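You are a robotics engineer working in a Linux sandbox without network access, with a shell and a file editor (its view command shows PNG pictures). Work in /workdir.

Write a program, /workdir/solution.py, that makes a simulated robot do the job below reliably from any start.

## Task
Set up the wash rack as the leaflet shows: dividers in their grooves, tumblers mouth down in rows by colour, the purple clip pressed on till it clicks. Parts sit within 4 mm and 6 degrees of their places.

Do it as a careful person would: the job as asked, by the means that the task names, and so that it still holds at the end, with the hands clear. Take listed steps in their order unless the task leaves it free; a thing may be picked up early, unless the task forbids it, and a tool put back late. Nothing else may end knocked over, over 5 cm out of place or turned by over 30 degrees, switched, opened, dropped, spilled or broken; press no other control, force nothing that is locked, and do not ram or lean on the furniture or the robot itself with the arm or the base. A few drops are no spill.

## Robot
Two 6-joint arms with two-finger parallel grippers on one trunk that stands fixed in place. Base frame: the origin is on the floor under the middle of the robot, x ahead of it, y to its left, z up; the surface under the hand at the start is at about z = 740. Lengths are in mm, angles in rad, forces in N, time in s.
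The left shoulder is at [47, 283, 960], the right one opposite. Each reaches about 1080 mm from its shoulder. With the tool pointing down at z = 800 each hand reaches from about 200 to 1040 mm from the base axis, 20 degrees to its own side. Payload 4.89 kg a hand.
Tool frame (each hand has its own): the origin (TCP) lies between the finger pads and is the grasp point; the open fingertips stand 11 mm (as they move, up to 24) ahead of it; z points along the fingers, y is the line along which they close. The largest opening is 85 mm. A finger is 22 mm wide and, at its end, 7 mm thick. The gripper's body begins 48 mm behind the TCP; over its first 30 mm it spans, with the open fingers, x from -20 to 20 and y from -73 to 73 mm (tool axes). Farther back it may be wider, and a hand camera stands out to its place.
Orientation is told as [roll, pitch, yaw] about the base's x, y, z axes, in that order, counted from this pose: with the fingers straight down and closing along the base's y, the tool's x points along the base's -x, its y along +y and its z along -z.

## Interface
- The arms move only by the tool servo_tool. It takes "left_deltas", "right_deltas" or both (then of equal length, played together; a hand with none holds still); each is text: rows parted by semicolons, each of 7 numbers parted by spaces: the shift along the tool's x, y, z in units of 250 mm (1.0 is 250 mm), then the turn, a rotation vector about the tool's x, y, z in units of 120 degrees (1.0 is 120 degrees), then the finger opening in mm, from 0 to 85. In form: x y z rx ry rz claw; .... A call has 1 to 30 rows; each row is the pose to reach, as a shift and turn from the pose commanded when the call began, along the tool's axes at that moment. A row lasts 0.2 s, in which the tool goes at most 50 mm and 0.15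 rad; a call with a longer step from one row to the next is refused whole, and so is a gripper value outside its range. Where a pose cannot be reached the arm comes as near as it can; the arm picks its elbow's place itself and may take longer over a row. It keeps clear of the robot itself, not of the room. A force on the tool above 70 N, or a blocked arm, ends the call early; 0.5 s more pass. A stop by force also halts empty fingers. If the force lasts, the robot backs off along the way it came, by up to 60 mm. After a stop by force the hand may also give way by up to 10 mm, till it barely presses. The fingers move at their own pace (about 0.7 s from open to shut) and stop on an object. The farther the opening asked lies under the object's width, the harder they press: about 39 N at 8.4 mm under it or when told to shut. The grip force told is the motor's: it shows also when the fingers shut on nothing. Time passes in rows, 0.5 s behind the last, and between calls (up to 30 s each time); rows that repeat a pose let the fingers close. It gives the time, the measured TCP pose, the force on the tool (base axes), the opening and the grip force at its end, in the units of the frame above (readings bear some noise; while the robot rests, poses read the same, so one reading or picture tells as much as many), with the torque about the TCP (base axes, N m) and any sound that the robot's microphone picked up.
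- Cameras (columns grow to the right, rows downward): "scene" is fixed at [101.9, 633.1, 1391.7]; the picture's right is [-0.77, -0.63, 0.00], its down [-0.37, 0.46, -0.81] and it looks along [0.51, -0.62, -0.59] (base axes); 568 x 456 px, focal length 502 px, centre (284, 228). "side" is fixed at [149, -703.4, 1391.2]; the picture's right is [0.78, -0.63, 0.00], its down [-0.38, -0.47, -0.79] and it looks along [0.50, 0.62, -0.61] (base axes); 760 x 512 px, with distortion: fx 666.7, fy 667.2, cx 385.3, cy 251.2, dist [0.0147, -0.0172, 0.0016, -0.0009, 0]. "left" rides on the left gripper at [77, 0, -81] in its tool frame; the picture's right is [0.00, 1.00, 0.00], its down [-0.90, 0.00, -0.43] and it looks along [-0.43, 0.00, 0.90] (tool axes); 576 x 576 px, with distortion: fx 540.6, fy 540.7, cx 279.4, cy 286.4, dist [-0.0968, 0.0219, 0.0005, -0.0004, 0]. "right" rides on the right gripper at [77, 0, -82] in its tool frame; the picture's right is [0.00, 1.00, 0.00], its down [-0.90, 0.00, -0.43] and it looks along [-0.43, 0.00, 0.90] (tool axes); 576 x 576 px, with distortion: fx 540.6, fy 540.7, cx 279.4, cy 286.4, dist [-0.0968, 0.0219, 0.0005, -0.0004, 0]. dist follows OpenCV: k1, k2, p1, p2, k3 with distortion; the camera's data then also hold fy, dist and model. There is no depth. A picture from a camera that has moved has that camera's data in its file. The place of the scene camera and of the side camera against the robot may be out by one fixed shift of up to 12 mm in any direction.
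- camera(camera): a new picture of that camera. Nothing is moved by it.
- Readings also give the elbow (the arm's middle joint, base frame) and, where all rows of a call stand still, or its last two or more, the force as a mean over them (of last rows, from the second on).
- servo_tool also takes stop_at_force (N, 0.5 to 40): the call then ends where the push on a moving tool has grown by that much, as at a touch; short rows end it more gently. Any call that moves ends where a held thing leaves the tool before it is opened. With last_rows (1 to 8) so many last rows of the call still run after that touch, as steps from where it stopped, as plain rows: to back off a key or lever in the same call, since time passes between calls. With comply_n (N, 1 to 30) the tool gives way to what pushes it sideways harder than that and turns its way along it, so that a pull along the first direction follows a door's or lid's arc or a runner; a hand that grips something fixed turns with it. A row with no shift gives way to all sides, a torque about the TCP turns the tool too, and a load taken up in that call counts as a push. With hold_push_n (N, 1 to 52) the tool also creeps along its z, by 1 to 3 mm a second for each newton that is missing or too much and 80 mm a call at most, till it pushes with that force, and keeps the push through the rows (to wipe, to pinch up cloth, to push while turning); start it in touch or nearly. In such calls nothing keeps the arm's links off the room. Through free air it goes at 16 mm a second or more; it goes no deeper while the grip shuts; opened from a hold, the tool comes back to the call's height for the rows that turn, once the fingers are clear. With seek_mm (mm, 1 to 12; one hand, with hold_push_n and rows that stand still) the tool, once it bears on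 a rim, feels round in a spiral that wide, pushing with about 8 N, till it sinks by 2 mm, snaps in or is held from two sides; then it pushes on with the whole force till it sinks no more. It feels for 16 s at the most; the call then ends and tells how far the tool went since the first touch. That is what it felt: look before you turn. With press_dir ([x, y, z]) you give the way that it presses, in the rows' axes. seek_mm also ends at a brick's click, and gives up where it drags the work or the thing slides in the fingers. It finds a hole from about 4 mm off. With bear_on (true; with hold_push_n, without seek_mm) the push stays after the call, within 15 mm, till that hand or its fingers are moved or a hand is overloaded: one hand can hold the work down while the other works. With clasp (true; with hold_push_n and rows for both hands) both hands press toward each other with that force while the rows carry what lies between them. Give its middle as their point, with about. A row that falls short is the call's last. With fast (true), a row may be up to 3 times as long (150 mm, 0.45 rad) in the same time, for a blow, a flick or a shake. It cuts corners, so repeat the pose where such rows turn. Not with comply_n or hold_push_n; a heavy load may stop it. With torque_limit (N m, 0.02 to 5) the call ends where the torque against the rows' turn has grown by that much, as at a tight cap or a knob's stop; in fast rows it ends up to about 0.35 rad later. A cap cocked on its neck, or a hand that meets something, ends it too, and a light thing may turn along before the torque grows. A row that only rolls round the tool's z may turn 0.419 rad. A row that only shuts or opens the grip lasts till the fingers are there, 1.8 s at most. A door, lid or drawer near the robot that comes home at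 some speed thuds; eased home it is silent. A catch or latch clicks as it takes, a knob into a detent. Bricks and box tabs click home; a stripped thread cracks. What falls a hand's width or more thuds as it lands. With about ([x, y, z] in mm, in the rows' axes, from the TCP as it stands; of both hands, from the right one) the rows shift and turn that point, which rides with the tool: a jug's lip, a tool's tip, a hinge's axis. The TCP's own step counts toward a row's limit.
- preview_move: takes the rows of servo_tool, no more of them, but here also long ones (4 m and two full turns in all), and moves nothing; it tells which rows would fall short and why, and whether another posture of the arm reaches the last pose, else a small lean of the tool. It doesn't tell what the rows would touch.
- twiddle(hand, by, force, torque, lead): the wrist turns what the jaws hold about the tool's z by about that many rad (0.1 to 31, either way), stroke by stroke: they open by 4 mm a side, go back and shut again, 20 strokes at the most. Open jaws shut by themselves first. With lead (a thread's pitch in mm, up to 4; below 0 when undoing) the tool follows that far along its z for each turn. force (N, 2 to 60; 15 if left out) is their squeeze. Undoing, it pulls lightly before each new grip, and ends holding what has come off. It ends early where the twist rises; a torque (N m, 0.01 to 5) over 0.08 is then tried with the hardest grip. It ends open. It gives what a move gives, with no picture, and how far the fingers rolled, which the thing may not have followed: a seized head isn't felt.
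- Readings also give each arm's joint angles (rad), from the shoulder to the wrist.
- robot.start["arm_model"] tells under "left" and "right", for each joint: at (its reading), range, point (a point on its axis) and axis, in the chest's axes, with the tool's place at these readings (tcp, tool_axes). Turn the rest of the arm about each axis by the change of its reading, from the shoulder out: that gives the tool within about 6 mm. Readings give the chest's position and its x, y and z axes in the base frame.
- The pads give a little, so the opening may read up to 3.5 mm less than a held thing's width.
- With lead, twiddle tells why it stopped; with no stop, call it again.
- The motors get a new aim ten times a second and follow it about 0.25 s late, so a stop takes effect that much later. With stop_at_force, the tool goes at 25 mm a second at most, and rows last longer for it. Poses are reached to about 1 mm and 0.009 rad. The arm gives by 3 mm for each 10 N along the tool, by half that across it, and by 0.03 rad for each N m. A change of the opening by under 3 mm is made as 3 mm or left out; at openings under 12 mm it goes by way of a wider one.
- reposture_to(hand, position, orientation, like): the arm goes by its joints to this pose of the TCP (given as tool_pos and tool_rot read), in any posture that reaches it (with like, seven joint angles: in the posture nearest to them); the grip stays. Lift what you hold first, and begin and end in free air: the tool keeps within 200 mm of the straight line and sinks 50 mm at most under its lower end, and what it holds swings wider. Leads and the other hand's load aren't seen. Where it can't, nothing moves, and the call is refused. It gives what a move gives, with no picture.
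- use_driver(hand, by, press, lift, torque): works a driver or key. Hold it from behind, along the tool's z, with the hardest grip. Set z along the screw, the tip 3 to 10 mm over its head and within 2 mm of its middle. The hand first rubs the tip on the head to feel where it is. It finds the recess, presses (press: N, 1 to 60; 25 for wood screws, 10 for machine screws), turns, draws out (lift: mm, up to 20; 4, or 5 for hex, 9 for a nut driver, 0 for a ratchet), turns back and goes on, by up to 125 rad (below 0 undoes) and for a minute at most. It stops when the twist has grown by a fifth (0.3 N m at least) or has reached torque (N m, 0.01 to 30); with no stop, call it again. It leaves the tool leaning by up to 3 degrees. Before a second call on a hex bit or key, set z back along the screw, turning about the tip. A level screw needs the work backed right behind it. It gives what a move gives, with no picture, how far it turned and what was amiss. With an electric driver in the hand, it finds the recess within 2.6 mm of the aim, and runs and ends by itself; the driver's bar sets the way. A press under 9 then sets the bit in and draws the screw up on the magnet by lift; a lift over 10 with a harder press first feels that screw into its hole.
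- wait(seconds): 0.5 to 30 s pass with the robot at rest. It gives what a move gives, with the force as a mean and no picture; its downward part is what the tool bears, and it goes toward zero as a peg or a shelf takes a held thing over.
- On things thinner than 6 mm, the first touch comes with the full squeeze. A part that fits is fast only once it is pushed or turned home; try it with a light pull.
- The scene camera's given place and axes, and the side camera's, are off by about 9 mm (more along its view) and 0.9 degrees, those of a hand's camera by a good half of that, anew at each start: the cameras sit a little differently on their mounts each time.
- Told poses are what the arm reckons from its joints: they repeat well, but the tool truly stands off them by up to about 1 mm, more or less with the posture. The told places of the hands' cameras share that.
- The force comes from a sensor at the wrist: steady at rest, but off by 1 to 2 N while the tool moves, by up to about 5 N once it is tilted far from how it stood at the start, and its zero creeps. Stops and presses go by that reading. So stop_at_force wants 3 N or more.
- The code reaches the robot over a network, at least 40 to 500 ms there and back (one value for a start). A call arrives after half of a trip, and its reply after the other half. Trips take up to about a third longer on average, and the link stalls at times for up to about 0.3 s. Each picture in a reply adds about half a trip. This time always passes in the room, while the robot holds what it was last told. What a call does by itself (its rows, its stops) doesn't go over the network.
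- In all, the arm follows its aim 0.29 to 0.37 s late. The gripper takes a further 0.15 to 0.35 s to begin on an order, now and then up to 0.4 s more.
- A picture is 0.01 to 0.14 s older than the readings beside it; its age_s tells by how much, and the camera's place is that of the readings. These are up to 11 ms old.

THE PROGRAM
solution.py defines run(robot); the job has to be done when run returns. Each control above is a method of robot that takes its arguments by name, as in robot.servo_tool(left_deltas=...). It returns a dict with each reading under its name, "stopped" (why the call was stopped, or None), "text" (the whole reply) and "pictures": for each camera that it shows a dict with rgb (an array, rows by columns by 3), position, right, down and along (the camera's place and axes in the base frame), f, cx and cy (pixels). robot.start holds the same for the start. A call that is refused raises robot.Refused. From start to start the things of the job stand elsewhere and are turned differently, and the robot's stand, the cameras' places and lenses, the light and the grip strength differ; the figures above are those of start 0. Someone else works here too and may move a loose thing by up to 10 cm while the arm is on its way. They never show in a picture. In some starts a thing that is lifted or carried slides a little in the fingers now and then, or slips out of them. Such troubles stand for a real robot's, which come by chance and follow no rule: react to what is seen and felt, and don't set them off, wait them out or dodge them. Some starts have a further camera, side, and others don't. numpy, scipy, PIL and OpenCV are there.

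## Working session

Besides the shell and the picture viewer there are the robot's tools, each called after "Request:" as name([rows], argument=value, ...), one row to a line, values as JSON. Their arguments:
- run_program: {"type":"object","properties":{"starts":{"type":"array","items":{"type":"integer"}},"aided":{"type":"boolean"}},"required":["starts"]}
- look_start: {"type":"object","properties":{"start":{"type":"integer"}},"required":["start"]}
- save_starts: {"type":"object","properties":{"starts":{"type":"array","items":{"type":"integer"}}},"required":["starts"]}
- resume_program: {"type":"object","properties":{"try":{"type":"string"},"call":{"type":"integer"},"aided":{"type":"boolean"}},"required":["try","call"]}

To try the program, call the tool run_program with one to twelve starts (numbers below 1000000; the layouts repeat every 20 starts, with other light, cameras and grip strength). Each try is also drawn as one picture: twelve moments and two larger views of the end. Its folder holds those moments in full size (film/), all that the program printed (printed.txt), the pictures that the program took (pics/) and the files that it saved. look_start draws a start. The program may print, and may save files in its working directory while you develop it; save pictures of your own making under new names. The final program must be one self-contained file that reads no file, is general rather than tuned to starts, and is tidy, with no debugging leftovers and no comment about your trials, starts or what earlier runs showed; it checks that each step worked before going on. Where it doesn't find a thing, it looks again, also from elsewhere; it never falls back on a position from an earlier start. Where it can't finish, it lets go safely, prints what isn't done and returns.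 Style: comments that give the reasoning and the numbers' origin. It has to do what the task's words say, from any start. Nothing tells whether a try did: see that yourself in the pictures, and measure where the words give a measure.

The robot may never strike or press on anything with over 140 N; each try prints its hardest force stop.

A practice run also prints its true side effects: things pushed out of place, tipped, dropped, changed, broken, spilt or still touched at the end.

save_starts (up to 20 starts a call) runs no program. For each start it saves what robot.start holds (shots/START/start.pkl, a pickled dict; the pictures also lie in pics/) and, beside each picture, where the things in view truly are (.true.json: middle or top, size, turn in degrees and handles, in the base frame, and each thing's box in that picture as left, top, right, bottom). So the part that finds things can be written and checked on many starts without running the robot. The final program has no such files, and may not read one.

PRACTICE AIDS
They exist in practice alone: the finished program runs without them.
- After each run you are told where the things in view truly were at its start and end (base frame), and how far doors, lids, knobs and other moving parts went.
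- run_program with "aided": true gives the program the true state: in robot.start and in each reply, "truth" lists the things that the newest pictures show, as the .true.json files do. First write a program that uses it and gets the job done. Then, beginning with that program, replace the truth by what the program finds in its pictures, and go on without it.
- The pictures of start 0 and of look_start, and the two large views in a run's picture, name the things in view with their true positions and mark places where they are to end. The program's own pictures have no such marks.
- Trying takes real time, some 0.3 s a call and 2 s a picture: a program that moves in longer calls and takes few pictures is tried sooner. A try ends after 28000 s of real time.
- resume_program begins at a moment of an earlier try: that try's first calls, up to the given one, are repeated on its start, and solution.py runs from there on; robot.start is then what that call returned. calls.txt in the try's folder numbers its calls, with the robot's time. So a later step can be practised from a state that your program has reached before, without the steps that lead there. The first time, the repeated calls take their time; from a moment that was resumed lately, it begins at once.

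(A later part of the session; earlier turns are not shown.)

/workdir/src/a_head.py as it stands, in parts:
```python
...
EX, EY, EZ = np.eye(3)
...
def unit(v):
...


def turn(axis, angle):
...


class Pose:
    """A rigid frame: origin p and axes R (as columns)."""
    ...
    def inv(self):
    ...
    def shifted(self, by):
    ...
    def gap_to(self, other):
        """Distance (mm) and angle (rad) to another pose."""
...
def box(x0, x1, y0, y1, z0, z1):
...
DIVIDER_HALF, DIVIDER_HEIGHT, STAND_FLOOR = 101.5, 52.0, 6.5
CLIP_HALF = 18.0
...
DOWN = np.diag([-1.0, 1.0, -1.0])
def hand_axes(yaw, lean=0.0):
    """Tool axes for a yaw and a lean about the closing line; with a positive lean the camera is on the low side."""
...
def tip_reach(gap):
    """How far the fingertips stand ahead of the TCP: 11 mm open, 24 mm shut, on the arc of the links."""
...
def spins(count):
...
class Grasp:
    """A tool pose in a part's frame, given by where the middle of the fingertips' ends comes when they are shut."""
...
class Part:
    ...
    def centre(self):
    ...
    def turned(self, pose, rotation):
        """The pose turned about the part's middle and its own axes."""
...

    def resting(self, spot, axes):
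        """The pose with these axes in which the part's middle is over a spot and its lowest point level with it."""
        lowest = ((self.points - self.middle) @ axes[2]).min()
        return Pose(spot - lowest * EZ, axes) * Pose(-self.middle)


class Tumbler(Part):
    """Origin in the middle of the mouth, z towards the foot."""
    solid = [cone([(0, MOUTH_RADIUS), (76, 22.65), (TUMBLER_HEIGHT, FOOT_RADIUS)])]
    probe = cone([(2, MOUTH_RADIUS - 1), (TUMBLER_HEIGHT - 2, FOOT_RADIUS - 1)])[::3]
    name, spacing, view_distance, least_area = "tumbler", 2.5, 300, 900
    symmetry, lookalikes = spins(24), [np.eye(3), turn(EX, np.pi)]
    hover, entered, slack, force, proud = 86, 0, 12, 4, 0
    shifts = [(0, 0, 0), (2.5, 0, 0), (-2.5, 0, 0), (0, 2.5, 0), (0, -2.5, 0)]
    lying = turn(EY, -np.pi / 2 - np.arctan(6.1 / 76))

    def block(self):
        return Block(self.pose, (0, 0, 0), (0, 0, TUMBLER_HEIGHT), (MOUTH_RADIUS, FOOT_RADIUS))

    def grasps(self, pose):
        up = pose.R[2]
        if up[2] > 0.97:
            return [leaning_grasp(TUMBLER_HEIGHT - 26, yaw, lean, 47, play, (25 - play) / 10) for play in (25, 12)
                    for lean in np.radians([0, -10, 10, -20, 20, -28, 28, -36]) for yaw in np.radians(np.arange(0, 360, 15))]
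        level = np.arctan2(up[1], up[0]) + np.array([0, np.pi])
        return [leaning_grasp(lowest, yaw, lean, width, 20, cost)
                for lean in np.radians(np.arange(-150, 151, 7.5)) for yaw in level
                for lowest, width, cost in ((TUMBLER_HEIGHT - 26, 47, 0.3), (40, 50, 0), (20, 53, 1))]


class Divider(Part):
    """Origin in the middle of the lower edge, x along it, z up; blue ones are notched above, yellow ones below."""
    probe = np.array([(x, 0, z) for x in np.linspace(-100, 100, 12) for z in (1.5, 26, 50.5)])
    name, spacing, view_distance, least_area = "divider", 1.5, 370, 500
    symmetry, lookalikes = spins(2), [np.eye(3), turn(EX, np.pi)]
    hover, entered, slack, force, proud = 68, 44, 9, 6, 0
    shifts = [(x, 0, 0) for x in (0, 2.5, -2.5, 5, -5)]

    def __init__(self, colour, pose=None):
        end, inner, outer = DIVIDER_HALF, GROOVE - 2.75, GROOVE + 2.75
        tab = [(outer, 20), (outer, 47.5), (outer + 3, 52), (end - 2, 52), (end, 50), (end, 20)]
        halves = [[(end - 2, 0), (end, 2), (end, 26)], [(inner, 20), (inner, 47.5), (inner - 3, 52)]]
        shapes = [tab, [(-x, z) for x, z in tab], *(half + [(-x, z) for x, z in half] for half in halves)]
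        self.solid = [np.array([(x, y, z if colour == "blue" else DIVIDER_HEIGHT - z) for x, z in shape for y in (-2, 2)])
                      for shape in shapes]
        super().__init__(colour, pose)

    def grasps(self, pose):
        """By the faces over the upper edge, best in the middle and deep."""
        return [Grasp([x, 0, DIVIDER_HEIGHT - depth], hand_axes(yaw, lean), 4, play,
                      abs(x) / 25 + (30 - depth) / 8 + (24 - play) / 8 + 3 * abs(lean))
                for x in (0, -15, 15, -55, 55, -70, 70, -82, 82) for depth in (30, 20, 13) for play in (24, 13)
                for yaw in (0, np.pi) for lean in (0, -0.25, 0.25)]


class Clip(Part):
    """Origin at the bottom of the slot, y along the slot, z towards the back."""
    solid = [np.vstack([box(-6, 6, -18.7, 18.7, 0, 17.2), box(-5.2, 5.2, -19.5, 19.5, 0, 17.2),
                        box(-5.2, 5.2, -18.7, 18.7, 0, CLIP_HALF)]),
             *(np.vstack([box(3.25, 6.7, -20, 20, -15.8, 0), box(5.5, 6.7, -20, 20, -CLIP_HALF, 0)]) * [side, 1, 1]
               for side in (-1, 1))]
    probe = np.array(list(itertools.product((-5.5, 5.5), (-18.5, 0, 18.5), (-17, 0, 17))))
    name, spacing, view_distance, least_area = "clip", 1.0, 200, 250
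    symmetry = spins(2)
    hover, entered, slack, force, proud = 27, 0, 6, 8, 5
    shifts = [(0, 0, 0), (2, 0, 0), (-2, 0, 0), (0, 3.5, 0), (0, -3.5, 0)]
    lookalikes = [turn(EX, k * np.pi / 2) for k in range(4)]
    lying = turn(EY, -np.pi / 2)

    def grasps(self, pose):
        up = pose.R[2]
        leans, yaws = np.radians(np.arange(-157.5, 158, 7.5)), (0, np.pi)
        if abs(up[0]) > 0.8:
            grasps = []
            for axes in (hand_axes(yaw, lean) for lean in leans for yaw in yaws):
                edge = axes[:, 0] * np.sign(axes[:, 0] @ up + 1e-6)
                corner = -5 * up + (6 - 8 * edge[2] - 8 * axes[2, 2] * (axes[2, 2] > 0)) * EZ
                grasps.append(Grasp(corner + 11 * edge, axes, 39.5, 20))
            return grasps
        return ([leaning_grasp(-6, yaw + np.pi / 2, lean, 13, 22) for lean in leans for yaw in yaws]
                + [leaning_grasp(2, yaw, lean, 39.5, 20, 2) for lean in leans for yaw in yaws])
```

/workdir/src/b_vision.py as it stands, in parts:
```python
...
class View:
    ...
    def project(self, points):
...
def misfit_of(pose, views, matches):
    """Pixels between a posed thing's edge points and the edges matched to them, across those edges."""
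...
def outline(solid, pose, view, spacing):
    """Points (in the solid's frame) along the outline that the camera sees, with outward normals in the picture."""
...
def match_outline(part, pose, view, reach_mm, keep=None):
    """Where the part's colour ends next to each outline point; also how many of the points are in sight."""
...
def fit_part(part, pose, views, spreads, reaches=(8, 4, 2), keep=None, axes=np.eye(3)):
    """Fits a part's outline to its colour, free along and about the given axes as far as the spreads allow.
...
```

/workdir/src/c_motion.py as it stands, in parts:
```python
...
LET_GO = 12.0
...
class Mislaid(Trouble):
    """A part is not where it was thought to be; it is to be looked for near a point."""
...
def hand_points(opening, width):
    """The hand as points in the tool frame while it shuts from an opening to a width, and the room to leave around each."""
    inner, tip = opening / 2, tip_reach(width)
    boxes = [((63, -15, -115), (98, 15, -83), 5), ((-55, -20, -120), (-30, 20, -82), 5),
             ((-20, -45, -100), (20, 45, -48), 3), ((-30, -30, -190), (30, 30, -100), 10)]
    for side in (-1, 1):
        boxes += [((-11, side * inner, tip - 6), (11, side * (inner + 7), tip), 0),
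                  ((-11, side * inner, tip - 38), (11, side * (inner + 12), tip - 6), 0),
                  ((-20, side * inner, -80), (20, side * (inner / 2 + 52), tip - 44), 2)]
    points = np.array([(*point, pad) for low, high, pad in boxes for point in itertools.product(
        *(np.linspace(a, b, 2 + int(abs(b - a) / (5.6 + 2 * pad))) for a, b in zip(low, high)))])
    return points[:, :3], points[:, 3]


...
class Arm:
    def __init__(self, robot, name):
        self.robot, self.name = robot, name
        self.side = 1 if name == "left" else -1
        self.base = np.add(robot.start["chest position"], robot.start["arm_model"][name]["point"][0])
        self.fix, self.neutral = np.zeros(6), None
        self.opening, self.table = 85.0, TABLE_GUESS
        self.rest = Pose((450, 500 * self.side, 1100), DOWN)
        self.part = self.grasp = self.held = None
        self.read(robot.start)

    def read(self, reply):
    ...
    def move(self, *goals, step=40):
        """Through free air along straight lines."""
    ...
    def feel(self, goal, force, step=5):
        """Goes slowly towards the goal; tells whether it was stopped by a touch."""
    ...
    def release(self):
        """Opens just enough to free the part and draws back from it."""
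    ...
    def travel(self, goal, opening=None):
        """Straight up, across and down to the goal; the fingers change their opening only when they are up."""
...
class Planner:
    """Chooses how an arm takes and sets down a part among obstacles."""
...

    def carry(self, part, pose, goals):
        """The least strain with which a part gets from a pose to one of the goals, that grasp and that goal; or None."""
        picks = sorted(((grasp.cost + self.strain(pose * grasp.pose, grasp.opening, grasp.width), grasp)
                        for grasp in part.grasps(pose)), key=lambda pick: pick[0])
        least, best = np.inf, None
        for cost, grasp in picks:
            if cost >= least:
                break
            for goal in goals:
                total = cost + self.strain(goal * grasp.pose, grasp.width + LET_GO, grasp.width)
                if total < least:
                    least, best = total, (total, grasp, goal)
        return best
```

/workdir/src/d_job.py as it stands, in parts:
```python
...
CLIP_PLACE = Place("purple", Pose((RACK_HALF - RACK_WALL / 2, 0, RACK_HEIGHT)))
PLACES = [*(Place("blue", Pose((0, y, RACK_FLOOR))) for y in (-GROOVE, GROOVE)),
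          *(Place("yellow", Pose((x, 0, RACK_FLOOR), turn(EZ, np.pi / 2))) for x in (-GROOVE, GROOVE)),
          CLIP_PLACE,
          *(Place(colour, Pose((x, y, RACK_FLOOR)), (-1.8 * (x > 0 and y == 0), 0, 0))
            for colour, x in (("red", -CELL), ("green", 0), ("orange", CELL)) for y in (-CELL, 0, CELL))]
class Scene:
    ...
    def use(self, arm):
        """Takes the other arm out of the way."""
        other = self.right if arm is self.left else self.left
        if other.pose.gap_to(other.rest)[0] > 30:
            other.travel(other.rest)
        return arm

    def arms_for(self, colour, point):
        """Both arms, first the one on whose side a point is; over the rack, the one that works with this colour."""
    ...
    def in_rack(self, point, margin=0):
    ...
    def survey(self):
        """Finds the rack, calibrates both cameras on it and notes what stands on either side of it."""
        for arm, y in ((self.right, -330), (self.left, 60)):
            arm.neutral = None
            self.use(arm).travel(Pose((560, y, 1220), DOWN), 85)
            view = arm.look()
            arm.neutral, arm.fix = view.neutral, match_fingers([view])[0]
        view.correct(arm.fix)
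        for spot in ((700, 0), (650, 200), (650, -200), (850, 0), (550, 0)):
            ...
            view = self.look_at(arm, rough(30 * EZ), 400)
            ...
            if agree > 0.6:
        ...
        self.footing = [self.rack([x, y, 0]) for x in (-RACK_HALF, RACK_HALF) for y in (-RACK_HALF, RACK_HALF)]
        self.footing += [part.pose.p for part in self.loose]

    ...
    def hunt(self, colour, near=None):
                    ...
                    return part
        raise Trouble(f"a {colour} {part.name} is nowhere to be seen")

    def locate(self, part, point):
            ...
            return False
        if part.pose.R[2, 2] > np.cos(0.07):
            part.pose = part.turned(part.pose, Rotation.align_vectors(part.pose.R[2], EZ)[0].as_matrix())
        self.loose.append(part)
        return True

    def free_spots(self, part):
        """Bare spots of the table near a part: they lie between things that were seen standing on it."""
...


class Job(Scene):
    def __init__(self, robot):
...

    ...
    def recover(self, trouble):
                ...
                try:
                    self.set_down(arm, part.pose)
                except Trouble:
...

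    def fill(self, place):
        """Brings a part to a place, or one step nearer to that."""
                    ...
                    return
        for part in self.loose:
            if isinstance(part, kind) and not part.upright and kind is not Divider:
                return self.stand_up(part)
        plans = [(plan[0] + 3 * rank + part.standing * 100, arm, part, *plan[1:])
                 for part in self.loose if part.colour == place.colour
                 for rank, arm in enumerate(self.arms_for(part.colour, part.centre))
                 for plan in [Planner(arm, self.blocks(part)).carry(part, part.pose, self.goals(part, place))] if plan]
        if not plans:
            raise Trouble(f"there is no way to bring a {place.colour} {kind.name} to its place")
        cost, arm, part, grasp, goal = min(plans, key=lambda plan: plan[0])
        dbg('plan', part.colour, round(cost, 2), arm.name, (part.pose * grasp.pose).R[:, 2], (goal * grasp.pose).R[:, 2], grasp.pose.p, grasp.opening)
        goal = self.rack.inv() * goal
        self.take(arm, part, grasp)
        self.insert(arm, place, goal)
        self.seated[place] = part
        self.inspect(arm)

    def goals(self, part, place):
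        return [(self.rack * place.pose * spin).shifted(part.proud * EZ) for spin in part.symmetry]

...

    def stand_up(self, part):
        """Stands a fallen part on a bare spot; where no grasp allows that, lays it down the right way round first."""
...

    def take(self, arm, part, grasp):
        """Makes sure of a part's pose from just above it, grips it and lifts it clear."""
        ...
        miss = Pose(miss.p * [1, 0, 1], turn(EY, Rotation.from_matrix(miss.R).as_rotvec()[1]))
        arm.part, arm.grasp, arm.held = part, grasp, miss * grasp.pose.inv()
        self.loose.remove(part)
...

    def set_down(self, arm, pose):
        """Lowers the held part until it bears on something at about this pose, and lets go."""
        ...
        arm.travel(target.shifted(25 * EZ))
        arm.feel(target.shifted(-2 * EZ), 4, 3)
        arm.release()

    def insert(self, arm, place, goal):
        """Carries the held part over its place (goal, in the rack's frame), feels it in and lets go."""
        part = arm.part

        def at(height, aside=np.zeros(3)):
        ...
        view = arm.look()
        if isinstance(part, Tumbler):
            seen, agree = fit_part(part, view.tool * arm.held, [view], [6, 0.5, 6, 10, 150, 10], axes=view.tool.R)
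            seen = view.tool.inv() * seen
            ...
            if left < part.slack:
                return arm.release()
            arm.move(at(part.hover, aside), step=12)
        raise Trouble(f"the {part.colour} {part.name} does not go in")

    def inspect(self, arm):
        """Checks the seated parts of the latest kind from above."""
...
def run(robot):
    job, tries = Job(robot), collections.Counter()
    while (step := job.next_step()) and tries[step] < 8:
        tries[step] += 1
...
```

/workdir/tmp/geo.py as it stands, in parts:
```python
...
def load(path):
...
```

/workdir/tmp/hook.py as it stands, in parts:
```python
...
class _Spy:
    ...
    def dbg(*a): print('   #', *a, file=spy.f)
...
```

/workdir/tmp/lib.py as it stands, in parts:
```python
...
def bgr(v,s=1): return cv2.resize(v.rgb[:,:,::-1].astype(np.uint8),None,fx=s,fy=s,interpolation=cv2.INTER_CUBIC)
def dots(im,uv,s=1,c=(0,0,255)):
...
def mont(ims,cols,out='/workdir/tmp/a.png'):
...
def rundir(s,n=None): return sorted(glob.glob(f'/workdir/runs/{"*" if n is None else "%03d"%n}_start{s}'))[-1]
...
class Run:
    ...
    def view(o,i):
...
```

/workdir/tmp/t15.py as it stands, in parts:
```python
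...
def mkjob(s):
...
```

```bash
cd /workdir && python - <<'E'
p='src/a_head.py'; s=open(p).read()
s=s.replace('''    solid = [np.vstack([box(-6, 6, -18.7, 18.7, 0, 17.2), box(-5.2, 5.2, -19.5, 19.5, 0, 17.2),
                        box(-5.2, 5.2, -18.7, 18.7, 0, CLIP_HALF)]),
             *(np.vstack([box(3.25, 6.7, -20, 20, -15.8, 0), box(5.5, 6.7, -20, 20, -CLIP_HALF, 0)]) * [side, 1, 1]''','''    solid = [np.vstack([box(-6.7, 6.7, -19.2, 19.2, 0, 17.1), box(-5.9, 5.9, -20, 20, 0, 17.1),
                        box(-5.9, 5.9, -19.2, 19.2, 0, CLIP_HALF)]),
             *(np.vstack([box(3.25, 6.8, -20, 20, -15.8, 0), box(5.5, 6.8, -20, 20, -CLIP_HALF, 0)]) * [side, 1, 1]''')
open(p,'w').write(s)
E
cd tmp && cat > t20.py <<'E'
from lib import *
ims=[]
for s in (20,23,24,27,29,30,31,32,33,34):
    R=Run(s,14); F=pickle.load(open(rundir(s,14)+'/fits.pkl','rb'))
    T=open(rundir(s,14)+'/trace.txt').read(); m=re.search(r'plan purple.*?PIC (\d+).*?\n(\d+) \S+ servo . \[([^\]]*)\] \[([^\]]*)\] F [^\n]* gap (13|39|38|40)\.',T,re.S); i=int(m[1])
    f=[f for f in F if f[0]==i][0]; C=Clip('purple'); P,a0=fit_part(C,Pose(*f[3]),[R.view(i)],[10,10,1,0,0,100],(6,3,1.5))
    tool=Pose(np.array(m[3].split(','),float),Rotation.from_euler('xyz',np.array(m[4].split(','),float)).as_matrix()@DOWN)
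    held=tool.inv()*P; v=R.view(i+1)
    for d in ((0,0,0),(0,0,5)):
        h0=held.shifted(d)
        seen,a=fit_part(C,v.tool*h0,[v],[6,.5,6,10,150,10],axes=v.tool.R); sn=v.tool.inv()*seen
        print(s,round(a0,2),held.p,sn.p-held.p,np.degrees(Rotation.from_matrix(sn.R@held.R.T).as_rotvec()),round(a,2),re.search(r'plan purple.*?# seat([^\n]*)',T,re.S)[1])
    im=bgr(v,1); dots(im,v.project(seen(outline(C.solid,seen,v,1)[0])),1,(255,255,255)); ims.append(im[226:546,120:440])
mont(ims,5)
E
python t20.py
```

```text
20 0.92 [ 0.    0.69 19.69] [-0.19 -0.49 -0.16] [ 0.11  1.89 -0.21] 0.94  (0, 0, 0) [ 0.07 -0.12 -1.82]
20 0.92 [ 0.    0.69 19.69] [-0.2  -0.49 -0.14] [ 0.11  1.88 -0.21] 0.94  (0, 0, 0) [ 0.07 -0.12 -1.82]
23 0.99 [-1.34  0.27 20.5 ] [ 0.48 -0.01 -0.26] [-0.17  2.26 -0.03] 0.92  (0, 0, 0) [ 0.46  0.23 12.46]
23 0.99 [-1.34  0.27 20.5 ] [ 0.47 -0.01 -0.23] [-0.18  2.24 -0.03] 0.91  (0, 0, 0) [ 0.46  0.23 12.46]
24 0.98 [-0.92  0.19 19.95] [-0.31 -0.03 -0.02] [0.23 2.23 0.2 ] 0.82  (0, 0, 0) [-0.14 -0.25 -1.26]
24 0.98 [-0.92  0.19 19.95] [-0.31 -0.03 -0.02] [0.22 2.23 0.2 ] 0.83  (0, 0, 0) [-0.14 -0.25 -1.26]
27 0.98 [-0.76 -0.41 19.59] [-0.17  0.24 -0.34] [-0.05  2.29 -0.03] 0.97  (0, 0, 0) [-0.    0.09 -2.14]
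27 0.98 [-0.76 -0.41 19.59] [-0.18  0.24 -0.32] [-0.04  2.27 -0.03] 0.97  (0, 0, 0) [-0.    0.09 -2.14]
29 1.0 [-0.45  0.22 19.13] [-0.73 -0.   -0.1 ] [0.04 2.14 0.14] 0.91  (0, 0, 0) [-0.28 -0.12 -1.68]
29 1.0 [-0.45  0.22 19.13] [-0.75 -0.   -0.07] [0.04 2.13 0.13] 0.91  (0, 0, 0) [-0.28 -0.12 -1.68]
30 0.98 [ 1.84 -0.02 21.91] [-0.04  0.45 -0.36] [0.08 2.37 0.4 ] 0.94  (0, 0, 0) [ 0.38 -0.04 -1.79]
30 0.98 [ 1.84 -0.02 21.91] [-0.07  0.45 -0.33] [0.08 2.34 0.4 ] 0.94  (0, 0, 0) [ 0.38 -0.04 -1.79]
31 0.99 [-0.55  0.23 19.18] [-0.21 -0.42 -0.24] [-0.22  2.87 -0.07] 0.98  (0, 0, 0) [ 0.    0.37 -2.06]
31 0.99 [-0.55  0.23 19.18] [-0.25 -0.41 -0.19] [-0.21  2.79 -0.07] 0.99  (0, 0, 0) [ 0.    0.37 -2.06]
32 0.93 [ 4.42 -0.01 23.32] [-0.01  0.01 -0.36] [-0.19  1.15 -0.22] 0.8  (0, 0, 0) [-0.42 -0.17 -1.14]
32 0.93 [ 4.42 -0.01 23.32] [-0.08  0.01 -0.31] [-0.19  1.2  -0.23] 0.8  (0, 0, 0) [-0.42 -0.17 -1.14]
33 0.97 [ 3.6   0.41 28.64] [ 0.27 -0.49 -0.37] [ 0.11 -0.81 -0.05] 1.0  (0, 0, 0) [-0.44 -0.19 -1.45]
33 0.97 [ 3.6   0.41 28.64] [ 0.25 -0.49 -0.35] [ 0.12 -0.77 -0.05] 1.0  (0, 0, 0) [-0.44 -0.19 -1.45]
34 0.98 [-0.1  -0.33 19.92] [-0.4   0.15  0.05] [-0.15  2.45  0.07] 1.0  (0, 0, 0) [ 0.34 -0.32 -1.02]
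34 0.98 [-0.1  -0.33 19.92] [-0.42  0.16  0.08] [-0.15  2.43  0.07] 1.0  (0, 0, 0) [ 0.34 -0.32 -1.02]
```

View /workdir/tmp/a.png

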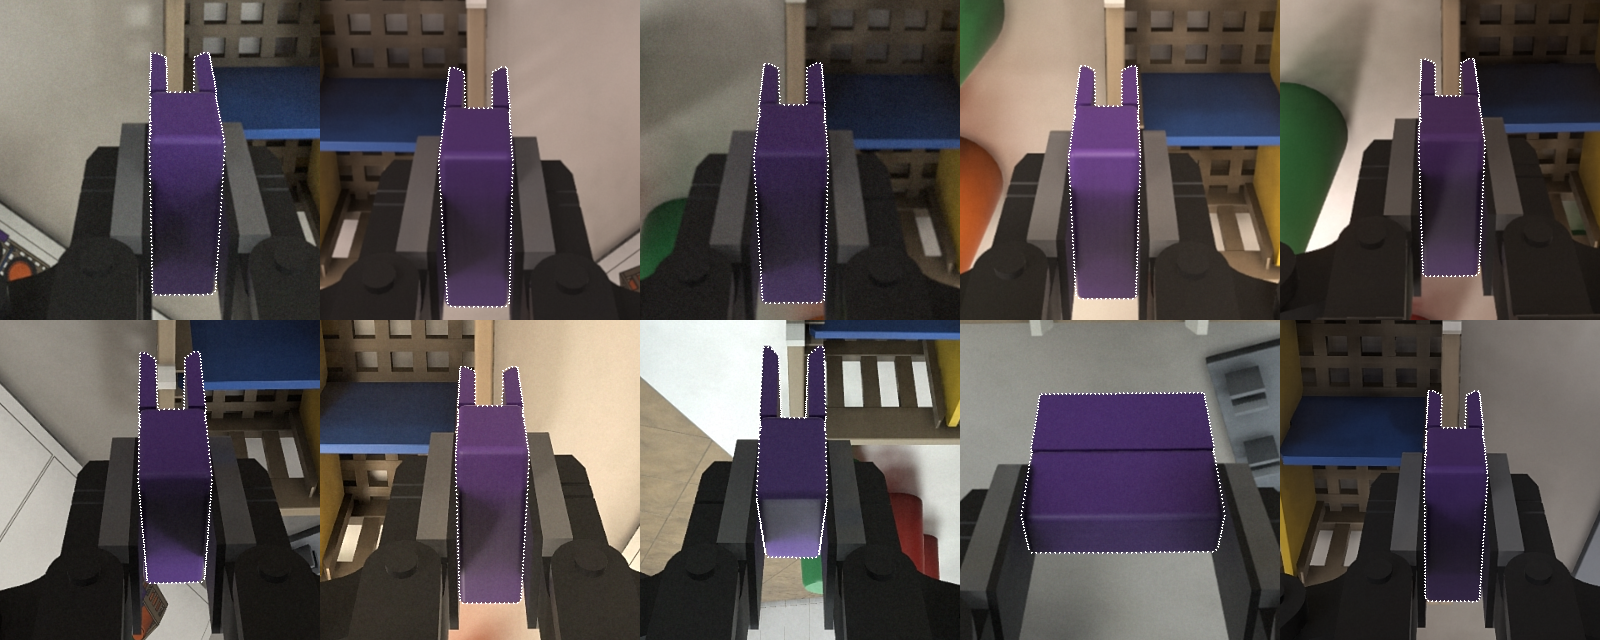

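```bash
cd /workdir/tmp && cat > t19.py <<'E'
import lib
from lib import *
D=[]
for s in (20,23,24,27,29,31,32,33,34):
    R=Run(s,14); F=pickle.load(open(rundir(s,14)+'/fits.pkl','rb'))
    T=open(rundir(s,14)+'/trace.txt').read(); m=re.search(r'plan purple.*?PIC (\d+).*?\n(\d+) \S+ servo . \[([^\]]*)\] \[([^\]]*)\] F [^\n]* gap (13|39|38|40)\.',T,re.S); i=int(m[1])
    tool=Pose(np.array(m[3].split(','),float),Rotation.from_euler('xyz',np.array(m[4].split(','),float)).as_matrix()@DOWN)
    f=max([f for f in F if f[0]==i-1 and f[1]>1],key=lambda f:f[5]); P=Pose(*f[4]); P=Pose(P.p,turn(EZ,np.arctan2(P.R[1,0],P.R[0,0])))
    D.append((s,P,[R.view(k) for k in range(i-3,i+1)],R.view(i+1),R.f['left'][1][2],tool))
def solid(w,c,ly,top,lw,ll,leg,ch,z0):
    return [np.vstack([box(-w, w, -ly+c, ly-c, z0, top-c), box(-w+c, w-c, -ly, ly, z0, top-c), box(-w+c, w-c, -ly+c, ly-c, z0, top)]),
             *(np.vstack([box(3.25, lw, -ll, ll, -leg+ch, z0), box(3.25+ch, lw, -ll, ll, -leg, z0)]) * [side, 1, 1] for side in (-1, 1))]
def ev(par,pr=False):
    Clip.solid=solid(*par); tot=[]; o=[]
    for s,P,vs,hv,tz,tool in D:
        C=Clip('purple'); Q,a=fit_part(C,P,vs,[10,10,10,0,0,100],(2,1.5)); m=[match_outline(C,Q,v,1.5) for v in vs]; r=misfit_of(Q,vs,m); tot.append(np.log1p(r**2).mean())
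        h=hv.tool*tool.inv()*Q
        H,b=fit_part(C,h,[hv],[3,3,3,0,0,20],(2,1.5),axes=hv.tool.R); r=misfit_of(H,[hv],[match_outline(C,H,hv,1.5)]); tot.append(.5*np.log1p(r**2).mean())
        if pr: H2,b2=fit_part(C,h,[hv],[6,.5,6,10,150,10],axes=hv.tool.R); o.append((a,Q.p[2]-tz,b,b2,np.degrees(Rotation.from_matrix(hv.tool.R.T@H2.R@h.R.T@hv.tool.R).as_rotvec()[1])))
    if pr: print(np.array(o).T)
    return np.mean(tot)
par=np.array([6.7,.8,20,18,6.8,20.,18,2.2,0]); best=ev(par,1); print(best)
for st in (.5,.3,.15):
  for k in range(9):
    for sg in (1,-1):
        while True:
            q=par.copy(); q[k]+=sg*st; e=ev(q)
            if e<best: best,par=e,q
            else: break
  print(par,best)
ev(par,1)
E
time python t19.py
```

```text
[[ 0.96  0.98  0.96  0.99  0.96  0.96  0.88  0.96  0.94]
 [18.2  18.72 18.74 18.71 18.27 18.12 18.23 18.54 18.88]
 [ 0.91  0.87  0.8   0.91  0.84  0.89  0.82  1.    0.94]
 [ 0.94  0.91  0.83  0.96  0.91  0.98  0.8   1.    1.  ]
 [ 1.88  2.25  2.2   2.33  2.12  2.9   1.2  -0.84  2.44]]
0.18648838365676312
[ 6.7  1.3 20.  18.   6.8 20.  18.   2.7  1. ] 0.1477392902215784
[ 6.7  1.  20.  18.   6.8 20.  18.   2.7  1. ] 0.14596557677069547
[ 6.7   1.15 19.85 18.15  6.8  20.   18.    2.85  1.  ] 0.14018367993452852
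[[ 0.96  0.99  0.97  0.99  0.96  0.96  0.89  0.96  0.94]
 [18.42 18.89 18.99 18.89 18.43 18.21 18.41 18.72 19.06]
 [ 0.94  0.91  0.85  0.97  0.94  0.98  0.79  1.    1.  ]
 [ 0.95  0.91  0.83  0.97  0.93  0.97  0.79  1.    0.98]
 [-0.01  0.18  0.35  0.18  0.15  0.56 -0.54 -0.5   0.43]]
real	0m29.066s
user	0m28.452s
sys	0m0.812s
```

```bash
cd /workdir && python - <<'E'
def sub(p,a,b):
    s=open(p).read(); assert s.count(a)==1,(p,a,s.count(a)); open(p,'w').write(s.replace(a,b))
H,V,M,J='src/a_head.py','src/b_vision.py','src/c_motion.py','src/d_job.py'
s=open(H).read(); a=s.index('    """Origin at the bottom of the slot'); b=s.index('    probe = np.array(list(itertools.product((-5.5')
s=s[:a]+'''    """Origin in the middle, y along the slot, z towards the back."""
    solid = [np.vstack([box(-6.7, 6.7, -18.8, 18.8, 1, 17), box(-5.6, 5.6, -19.9, 19.9, 1, 17),
                        box(-5.6, 5.6, -18.8, 18.8, 1, CLIP_HALF)]),
             *(np.vstack([box(3.25, 6.8, -20, 20, -15.2, 1), box(6, 6.8, -20, 20, -CLIP_HALF, 1)]) * [side, 1, 1]
               for side in (-1, 1))]
'''+s[b:]; open(H,'w').write(s)
sub(H,'''27, 0, 6, 8, 5
    shifts = [(0, 0, 0), (2, 0, 0), (-2, 0, 0), (0, 3.5, 0), (0, -3.5, 0)]''','''27, 15, 2.5, 8, 5
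    shifts = [(0, 0, 0), (1.2, 0, 0), (-1.2, 0, 0), (0, 2, 0), (0, -2, 0), (2.5, 0, 0), (-2.5, 0, 0)]''')
sub(H,'''    shifts = [(x, 0, 0) for x in (0, 2.5, -2.5, 5, -5)]
''','''    shifts = [(x, 0, 0) for x in (0, 2.5, -2.5, 5, -5)]
    lying = turn(EX, np.pi / 2)
''')
sub(H,'''                for yaw in (0, np.pi) for lean in (0, -0.25, 0.25)]
''','''                for yaw in (0, np.pi) for lean in (0, -0.25, 0.25)]

    def edge_grasps(self):
        """Across the long edges of one that lies, beyond the notches, so that the middle is left to the other hand."""
        return [Grasp([x, -depth, DIVIDER_HEIGHT / 2], self.lying.T @ hand_axes(yaw), DIVIDER_HEIGHT, play,
                      abs(x) / 50 + (10 - depth) / 8 + (18 - play) / 8)
                for x in (-58, 58, -72, 72, -88, 88) for depth in (10, 5, 1.7) for play in (18, 9) for yaw in (0, np.pi)]
''')
sub(H,'''    def resting(self, spot, axes):''','''    def tidy_pose(self, table):
        """Takes the scatter out of a measured pose: within 4 degrees of standing or lying, the part does just that."""
        self.pose = max((self.pose * spin for spin in self.symmetry), key=lambda pose: pose.R[2] @ self.lying[2])
        for up in (EZ, self.lying[2]):
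            if self.pose.R[2] @ up > np.cos(np.radians(4 + 7.5 * isinstance(self, Tumbler) * (up is not EZ))):
                self.pose = self.turned(self.pose, Rotation.align_vectors(self.pose.R[2], up)[0].as_matrix())
        self.pose = self.pose.shifted(max(0, table - self.pose(self.points)[:, 2].min()) * EZ)

    def resting(self, spot, axes):''')
sub(H,"np.radians(4 + 7.5 * isinstance(self, Tumbler) * (up is not EZ))","0.07")
sub(H,"symmetry, lookalikes = spins(24), [np.eye(3), turn(EX, np.pi)]","symmetry, lookalikes = spins(24), [np.eye(3), turn(EX, np.pi)]")
sub(M,'''                  ((-20, side * inner, -80), (20, side * (inner / 2 + 52), tip - 44), 2)]''','''                  ((-20, side * inner, tip - 60), (20, side * (inner + 33), tip - 44), 2),
                  ((-20, side * inner, -80), (20, side * (inner / 2 + 52), tip - 60), 2)]''')
sub(M,"self.part = self.grasp = self.held = None","self.part = self.grasp = self.held = self.source = None")
s=open(M).read(); a=s.index('    def carry(')
s=s[:a]+'''    def picks(self, pose, grasps):
        """The grasps that can be had on a part in this pose, each with its strain; the easiest first."""
        picks = [(grasp.cost + self.strain(pose * grasp.pose, grasp.opening, grasp.width), grasp) for grasp in grasps]
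        return sorted((pick for pick in picks if pick[0] < np.inf), key=lambda pick: pick[0])

    def carry(self, part, pose, goals, grasps=None):
        """The least strain with which a part gets from a pose to one of the goals, that grasp and that goal; or None."""
        least, best = np.inf, None
        for cost, grasp in self.picks(pose, grasps or part.grasps(pose)):
            if cost >= least:
                break
            for goal in goals:
                total = cost + self.strain(goal * grasp.pose, grasp.width + LET_GO, grasp.width)
                if total < least:
                    least, best = total, (total, grasp, goal)
        return best

'''
open(M,'w').write(s)
sub(J,'''        if other.pose.gap_to(other.rest)[0] > 30:''','''        if other.part is None and other.pose.gap_to(other.rest)[0] > 30:''')
sub(J,'"""Takes the other arm out of the way."""','"""Takes the other arm out of the way, unless that one holds out a part."""')
sub(J,'''        if part.pose.R[2, 2] > np.cos(0.07):
            part.pose = part.turned(part.pose, Rotation.align_vectors(part.pose.R[2], EZ)[0].as_matrix())
''','''        part.tidy_pose(arm.table)
''')
sub(J,'''f"a {colour} {part.name} is nowhere to be seen"''','''f"one {colour} {part.name} is nowhere to be seen"''')
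s=open(J).read(); a=s.index('    def free_spots'); b=s.index('class Job')
s=s[:a]+'''    def free_spots(self, part, room):
        """Bare spots of the table with this much room, those near a part first.

        They lie between things that were seen standing on the table, and short of the leaflet behind the rack.
        """
        table = self.rack.p[2]
        if (part.pose(part.points)[:, 2]).min() < table + 4:
            self.footing.append(part.centre)
        hull = cv2.convexHull(np.float32(self.footing)[:, :2].copy())
        grid = part.centre * [1, 1, 0] + [(x, y, table) for x in range(-300, 301, 20) for y in range(-600, 601, 20)]
        grid = grid[np.min([block.distance(grid) for block in self.blocks(part)], axis=0) > room]
        spots = []
        for spot in sorted(grid, key=lambda spot: np.linalg.norm(spot - part.centre)):
            if (cv2.pointPolygonTest(hull, tuple(spot[:2]), True) > -1 and spot[0] < self.rack.p[0] + 60
                    and not self.in_rack(spot) and all(np.linalg.norm(spot - other) > 50 for other in spots)):
                spots.append(spot)
        return spots


'''+s[b:]
a=s.index('        for part in self.loose:\n            if isinstance(part, kind) and not part.upright'); b=s.index('    def goals(')
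s=s[:a]+'''        for part in self.loose:
            if isinstance(part, kind) and not part.upright and kind is not Divider:
                return self.stand_up(part) or self.make_room(part)
        parts = sorted((part for part in self.loose if part.colour == place.colour), key=lambda part: part.standing)
        plans = [(plan[0] + 3 * rank + part.standing * 100, arm, part, *plan[1:]) for part in parts
                 for rank, arm in enumerate(self.arms_for(part.colour, part.centre))
                 for plan in [Planner(arm, self.blocks(part)).carry(part, part.pose, self.goals(part, place))] if plan]
        if plans:
            cost, arm, part, grasp, goal = min(plans, key=lambda plan: plan[0])
            dbg('plan', part.colour, round(cost, 2), arm.name, (part.pose * grasp.pose).R[:, 2], (goal * grasp.pose).R[:, 2], grasp.pose.p, grasp.opening)
            self.take(arm, part, grasp)
            self.insert(arm, place, goal)
        elif not (kind is Divider and self.hand_over(parts[0], place)):
            self.make_room(parts[0])

'''+s[b:]
a=s.index('    def stand_up('); b=s.index('    def take(')
s=s[:a]+'''    def shift(self, part, goals):
        """Sets a loose part down in one of some poses on the table; tells whether there was a way to."""
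        for arm in self.arms_for(part.colour, part.centre):
            planner = Planner(arm, self.blocks(part))
            plan = planner.carry(part, part.pose, goals(planner))
            if plan:
                cost, grasp, goal = plan
                dbg('shift', part.colour, round(cost, 2), (part.pose * grasp.pose).R[:, 2], (goal * grasp.pose).R[:, 2], goal.p, goal.R[2])
                self.take(arm, part, grasp)
                self.set_down(arm, goal)
                self.mislaid = part.colour, goal(part.middle)
                return True
        return False

    def stand_up(self, part):
        """Stands a fallen part on a bare spot; where no grasp allows that, lays it down the right way round first."""
        spots = self.free_spots(part, np.ptp(part.points[:, 2]) / 2 + 20)[:10]
        standing = [part.resting(spot, spin.R) for spot in spots for spin in spins(12)]
        lying = [part.resting(spot, spin.R @ part.lying) for spot in spots[:5] for spin in spins(8)]
        return (self.shift(part, lambda planner: standing)
                or self.shift(part, lambda planner: [pose for pose in lying if planner.carry(part, pose, standing)]))

    def hand_over(self, part, place):
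        """Lifts a lying divider by its long edges; the other hand takes it by its faces and puts it in its place."""
        giver, taker = self.arms_for(part.colour, part.centre)
        for giver, taker in ((giver, taker), (taker, giver)):
            # Tilted half way, the divider is taken from above by both hands, which stand square to each other.
            axes = turn(EZ, np.pi * (taker is self.left)) @ turn(EX, np.pi / 4)
            meeting = Pose((650, self.rack.p[1], giver.table + 200), axes)
            first = Planner(giver, self.blocks(part)).carry(part, part.pose, [meeting], part.edge_grasps())
            if first is None:
                continue
            apart = [grasp for grasp in part.grasps(meeting) if abs(grasp.pose.p[0] - first[1].pose.p[0]) > 65]
            second = Planner(taker, self.blocks(part)).carry(part, meeting, self.goals(part, place), apart)
            if second:
                dbg('hand over', giver.name, first[0], first[1].pose.p, first[1].opening, second[0], second[1].pose.p)
                self.take(giver, part, first[1])
                giver.travel(meeting * giver.held.inv())
                part.pose = giver.pose * giver.held
                self.loose.append(part)
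                self.take(taker, part, second[1])
                taker.source = max(self.slots, key=lambda slot: min(
                    [500] + [np.linalg.norm(slot.p - other.centre) for other in self.loose]))
                giver.release()
                self.insert(self.use(taker), place, second[2])
                return True
        return False

    def can_take(self, part, pose, blocks):
        grasps = part.grasps(pose) + (part.edge_grasps() if isinstance(part, Divider) else [])
        return any(Planner(arm, blocks).picks(pose, grasps) for arm in (self.left, self.right))

    def make_room(self, stray):
        """For a part that cannot be taken: moves a tumbler away from it, or else pushes the part into the open."""
        near = [part for part in self.loose if isinstance(part, Tumbler) and part.upright and part is not stray
                and np.linalg.norm(part.centre - stray.centre) < 160]
        for part in sorted(near, key=lambda part: np.linalg.norm(part.centre - stray.centre)):
            goals = [Pose(spot, part.pose.R) for spot in self.free_spots(part, 50) if np.linalg.norm(spot - stray.centre) > 170]
            if self.shift(part, lambda planner: goals[:4]):
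                return
        for distance, way in itertools.product((35, 60, 100, 150), stray.ways()):
            if self.push(stray, way, distance):
                return
        raise Mislaid(stray, stray.centre, "cannot be taken where it lies")

    def push(self, part, way, distance):
        """Pushes a part along with the shut fingertips, if it has room to go and can be taken afterwards."""
        blocks, points = self.blocks(part), part.pose(part.points)
        swept = np.vstack([part.pose(part.probe) + along * way for along in np.arange(10, distance + 15, 10)])
        before = [block.distance(part.pose(part.probe)).min() for block in blocks]
        if (any(block.distance(swept).min() < min(gap - 3, 5) or gap > 3 and block.distance(swept).min() == 0
                for block, gap in zip(blocks, before))
                or not self.can_take(part, part.pose.shifted(distance * way), blocks)):
            return False
        rear = points[points @ way < (points @ way).min() + 8]
        rear = (rear.min(0) + rear.max(0)) / 2
        options = []
        for arm, spin, depth in itertools.product((self.left, self.right), spins(4), (10, 3, -4)):
            axes = spin.R @ hand_axes(np.arctan2(way[1], way[0]))
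            tips = np.r_[rear[:2], max(rear[2] - depth, arm.table + 0.5)]
            touching = Pose(tips - 12 * way - tip_reach(0) * axes[:, 2], axes)
            path = [touching.shifted(along * way) for along in np.linspace(-12, distance, 6)]
            planner = Planner(arm, blocks)
            options.append((max(planner.strain(pose, 0, 0) for pose in path) - depth / 10, arm, path))
        strain, arm, path = min(options, key=lambda option: option[0])
        if strain == np.inf:
            return False
        dbg('push', way, distance, arm.name, strain, path[0].p)
        self.use(arm).travel(path[0].shifted(70 * EZ), 0)
        arm.feel(path[0], 4)
        arm.feel(path[-1].shifted((arm.pose.p[2] - path[0].p[2]).clip(0) * EZ), 6)
        arm.move(arm.pose.shifted(-8 * way), arm.pose.shifted(70 * EZ - 8 * way), step=15)
        self.loose.remove(part)
        self.mislaid = part.colour, part.centre + distance * way
        return True

'''+s[b:]
open(J,'w').write(s)
sub(J,"arm.part, arm.grasp, arm.held = part, grasp, miss * grasp.pose.inv()","arm.part, arm.grasp, arm.held, arm.source = part, grasp, miss * grasp.pose.inv(), pose")
sub(J,"self.set_down(arm, part.pose)","self.set_down(arm, arm.source)")
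sub(J,'''(goal, in the rack's frame), feels it in and lets go."""
        part = arm.part
''','''(at the pose goal), feels it in, lets go and checks how it sits."""
        part, goal = arm.part, self.rack.inv() * goal
''')
sub(J,"        if isinstance(part, Tumbler):\n            seen","        if not isinstance(part, Divider):\n            seen")
sub(J,'''                return arm.release()
''','''                arm.release()
                self.seated[place] = part
                return self.inspect(arm)
''')
sub(J,"tries[step] < 8","tries[step] < 14")
sub(H,'''    def resting(self, spot, axes):''','''    def ways(self):
        """The level directions in which the part can be pushed without turning or rolling it."""
        axes = self.pose.R.T[[2] if isinstance(self, Tumbler) else [0, 1, 2]]
        return [side * unit(axis * [1, 1, 0]) for axis in axes if abs(axis[2]) < 0.4 for side in (1, -1)]

    def resting(self, spot, axes):''')
E
grep -n "resting" src/*.py
```

```text
src/a_head.py:186:    def resting(self, spot, axes):
src/d_job.py:312:        standing = [part.resting(spot, spin.R) for spot in spots for spin in spins(12)]
src/d_job.py:313:        lying = [part.resting(spot, spin.R @ part.lying) for spot in spots[:5] for spin in spins(8)]
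```

```bash
cd /workdir && cat > tmp/ed.py <<'E'
import os; os.chdir('/workdir')
H,V,M,J='src/a_head.py','src/b_vision.py','src/c_motion.py','src/d_job.py'
def sub(p,a,b):
    s=open(p).read(); assert s.count(a)==1,(p,a,s.count(a)); open(p,'w').write(s.replace(a,b))
def cut(p,a,b,new):
    s=open(p).read(); i=s.index(a); j=s.index(b,i) if b else len(s); open(p,'w').write(s[:i]+new+s[j:])
E
python - <<'E'
import sys; sys.path.insert(0,'/workdir/tmp')
from ed import *
cut(J,'    def free_spots','class Job','''    def on_table(self, point, margin):
        """Whether a point is among, or within a margin of, things that were seen standing on the table."""
        hull = cv2.convexHull(np.float32(self.footing)[:, :2].copy())
        return cv2.pointPolygonTest(hull, tuple(point[:2]), True) > -margin

    def free_spots(self, part, room):
        """Spots just over the table with this much room, short of the leaflet behind the rack; those near a part first."""
        grid = part.centre * [1, 1, 0] + [(x, y, self.rack.p[2] + 1.5) for x in range(-300, 301, 20) for y in range(-600, 601, 20)]
        grid = grid[np.min([block.distance(grid) for block in self.blocks(part)], axis=0) > room]
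        spots = []
        for spot in sorted(grid, key=lambda spot: np.linalg.norm(spot - part.centre)):
            if (spot[0] < self.rack.p[0] + 60 and not self.in_rack(spot) and self.on_table(spot, 1)
                    and all(np.linalg.norm(spot - other) > 50 for other in spots)):
                spots.append(spot)
        return spots


''')
sub(J,'''        part.tidy_pose(arm.table)
''','''        part.tidy_pose(arm.table)
        if part.pose(part.points)[:, 2].min() < arm.table + 4:
            self.footing.append(part.centre)
''')
sub(J,"self.footing += [part.pose.p for part in self.loose]","self.footing += [point for part in self.loose for point in part.pose(part.probe[::4])]")
sub(J,"arm.feel(target.shifted(-2 * EZ), 4, 3)","arm.feel(target.shifted(-4 * EZ), 4, 3)")
cut(J,"        blocks, points = self.blocks(part), part.pose(part.points)","        rear = points[",'''        blocks, points, after = self.blocks(part), part.pose(part.points), part.pose.shifted(distance * way)
        buried = [sum((block.distance(part.pose(part.probe) + along * way) == 0).sum() for block in blocks)
                  for along in range(0, distance + 10, 5)]
        if max(buried) > buried[0] + 1 or not self.on_table(after(part.middle), 30) or not self.can_take(part, after, blocks):
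            return False
''')
sub(J,"self.mislaid = part.colour, part.centre + distance * way","self.mislaid = part.colour, after(part.middle)")
E
cd tmp && cat > t21.py <<'E'
import lib
from t15 import *
# offline: which recovery is planned for synthetic strays
class Done(Exception): pass
def fake(self,arm,part,grasp): raise Done()
Job.take=fake
def ftravel(self,*a): raise Done()
Arm.travel=ftravel
Job.take_stock=lambda *a:None
out=[]
lib.dbg=lambda *a: out.append(a)
rng=np.random.default_rng(int(sys.argv[2]))
for s in range(20):
  for rep in range(2):
    J,cl=mkjob(s); J.footing+=[p for q in J.loose for p in q.pose(q.probe[::4])]+[cl]; out.clear()
    for p in J.loose: p.standing=True
    if sys.argv[1]=='t':
        for pl in PLACES[:4]:
            q=[p for p in J.loose if p.colour==pl.colour][0]; J.loose.remove(q); J.seated[pl]=q
        J.seated[CLIP_PLACE]=Clip('purple'); q=[p for p in J.loose if p.colour=='red'][rep]; place=PLACES[5]; c=q.centre*[1,1,0]+740*EZ
        for k in range(999):
            P=q.resting(c+np.r_[rng.normal(size=2)*50,0],turn(EZ,rng.uniform(0,7))@q.lying)
            if min(b.distance(P(np.vstack([q.probe,q.probe*[1,1,0]+43*EZ]))).min() for b in J.blocks(q))>1: break
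    else:
        q=[p for p in J.loose if p.colour=='blue'][rep]; place=PLACES[0]; c=q.centre*[1,1,0]+740*EZ
        if sys.argv[1]=='f':
          for k in range(9999):
            P=q.resting(c+np.r_[rng.normal(size=2)*60,0],q.pose.R@turn(EZ,rng.normal()*.4+np.pi*rng.integers(2))@q.lying)
            if min(b.distance(P(q.probe)).min() for b in J.blocks(q))>1 and not J.in_rack(P.p): break
        else:
          for k in range(9999):
            P=q.pose*Pose(R=turn(EZ,np.pi*rng.integers(2)))*Pose((rng.normal()*6,rng.uniform(-45,45),1),turn(EX,rng.uniform(.25,1.3)))
            g=np.array([(x,y,z) for x in np.linspace(-100,100,30) for z in np.linspace(1,52,12) for y in(-1,1)]); d=[b.distance(P(g)) for b in J.blocks(q)]
            if min(x.min() for x in d)>0 and min(x[g[:,2]>15].min() for x in d)<1.5: break
    q.pose=P; q.standing=False; q.tidy_pose(740); t=time.time()
    if isinstance(q,Divider):
        o=[p for p in J.loose if p.colour=='blue' and p is not q][0]; J.loose.remove(o); J.seated[PLACES[1]]=o
    try: J.fill(place)
    except Done: pass
    except Trouble as e: out.append(('FAIL',e))
    print(s,q.centre.round(),np.degrees(np.arccos(q.pose.R[2,2])).round(),*out[-1],round(time.time()-t))
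E
(python t21.py t 0 > t.txt 2>&1 & python t21.py f 0 > f.txt 2>&1 & python t21.py l 0 > l.txt 2>&1; wait); cut -c1-150 t.txt f.txt l.txt; nproc
```

```text
0 [ 498. -315.  765.] 95.0 shift red 5.33 [ 0.81  0.24 -0.54] [ 0.61 -0.   -0.79] [537.98 244.62 741.5 ] [0. 0. 1.] 1
0 [ 502. -437.  765.] 95.0 shift red 7.14 [ 0.21  0.02 -0.98] [ 0.5   0.86 -0.13] [ 501.73 -436.74  741.5 ] [0. 0. 1.] 0
Traceback (most recent call last):
  File "/workdir/tmp/t21.py", line 19, in <module>
    q=[p for p in J.loose if p.colour==pl.colour][0]; J.loose.remove(q); J.seated[pl]=q
      ~~~~~~~~~~~~~~~~~~~~~~~~~~~~~~~~~~~~~~~~~~~^^^
IndexError: list index out of range
0 [502. 235. 742.] 90.0 hand over left 4.439607995613056 [58.  18.6 26. ] 70.0 2.574697719228625 [-15.     0.    46.16] 0
0 [665. 502. 742.] 90.0 hand over left 4.804144111383724 [-58.   18.6  26. ] 70.0 2.562166730047972 [15.    0.   46.16] 0
Traceback (most recent call last):
  File "/workdir/tmp/t21.py", line 41, in <module>
    print(s,q.centre.round(),np.degrees(np.arccos(q.pose.R[2,2])).round(),*out[-1],round(time.time()-t))
                                                                           ~~~^^^^
IndexError: list index out of range
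0 [697. 289. 759.] 63.0 push [-0.97 -0.23  0.  ] 35 left 2.868414804555599 [817.63 316.9  787.34] 0
0 [676. 392. 762.] 57.0 plan blue 7.03 left [ 0.19 -0.81 -0.55] [ 0.  0. -1.] [ 0.    0.   63.16] 28 0
Traceback (most recent call last):
  File "/workdir/tmp/t21.py", line 41, in <module>
    print(s,q.centre.round(),np.degrees(np.arccos(q.pose.R[2,2])).round(),*out[-1],round(time.time()-t))
                                                                           ~~~^^^^
IndexError: list index out of range
2
```

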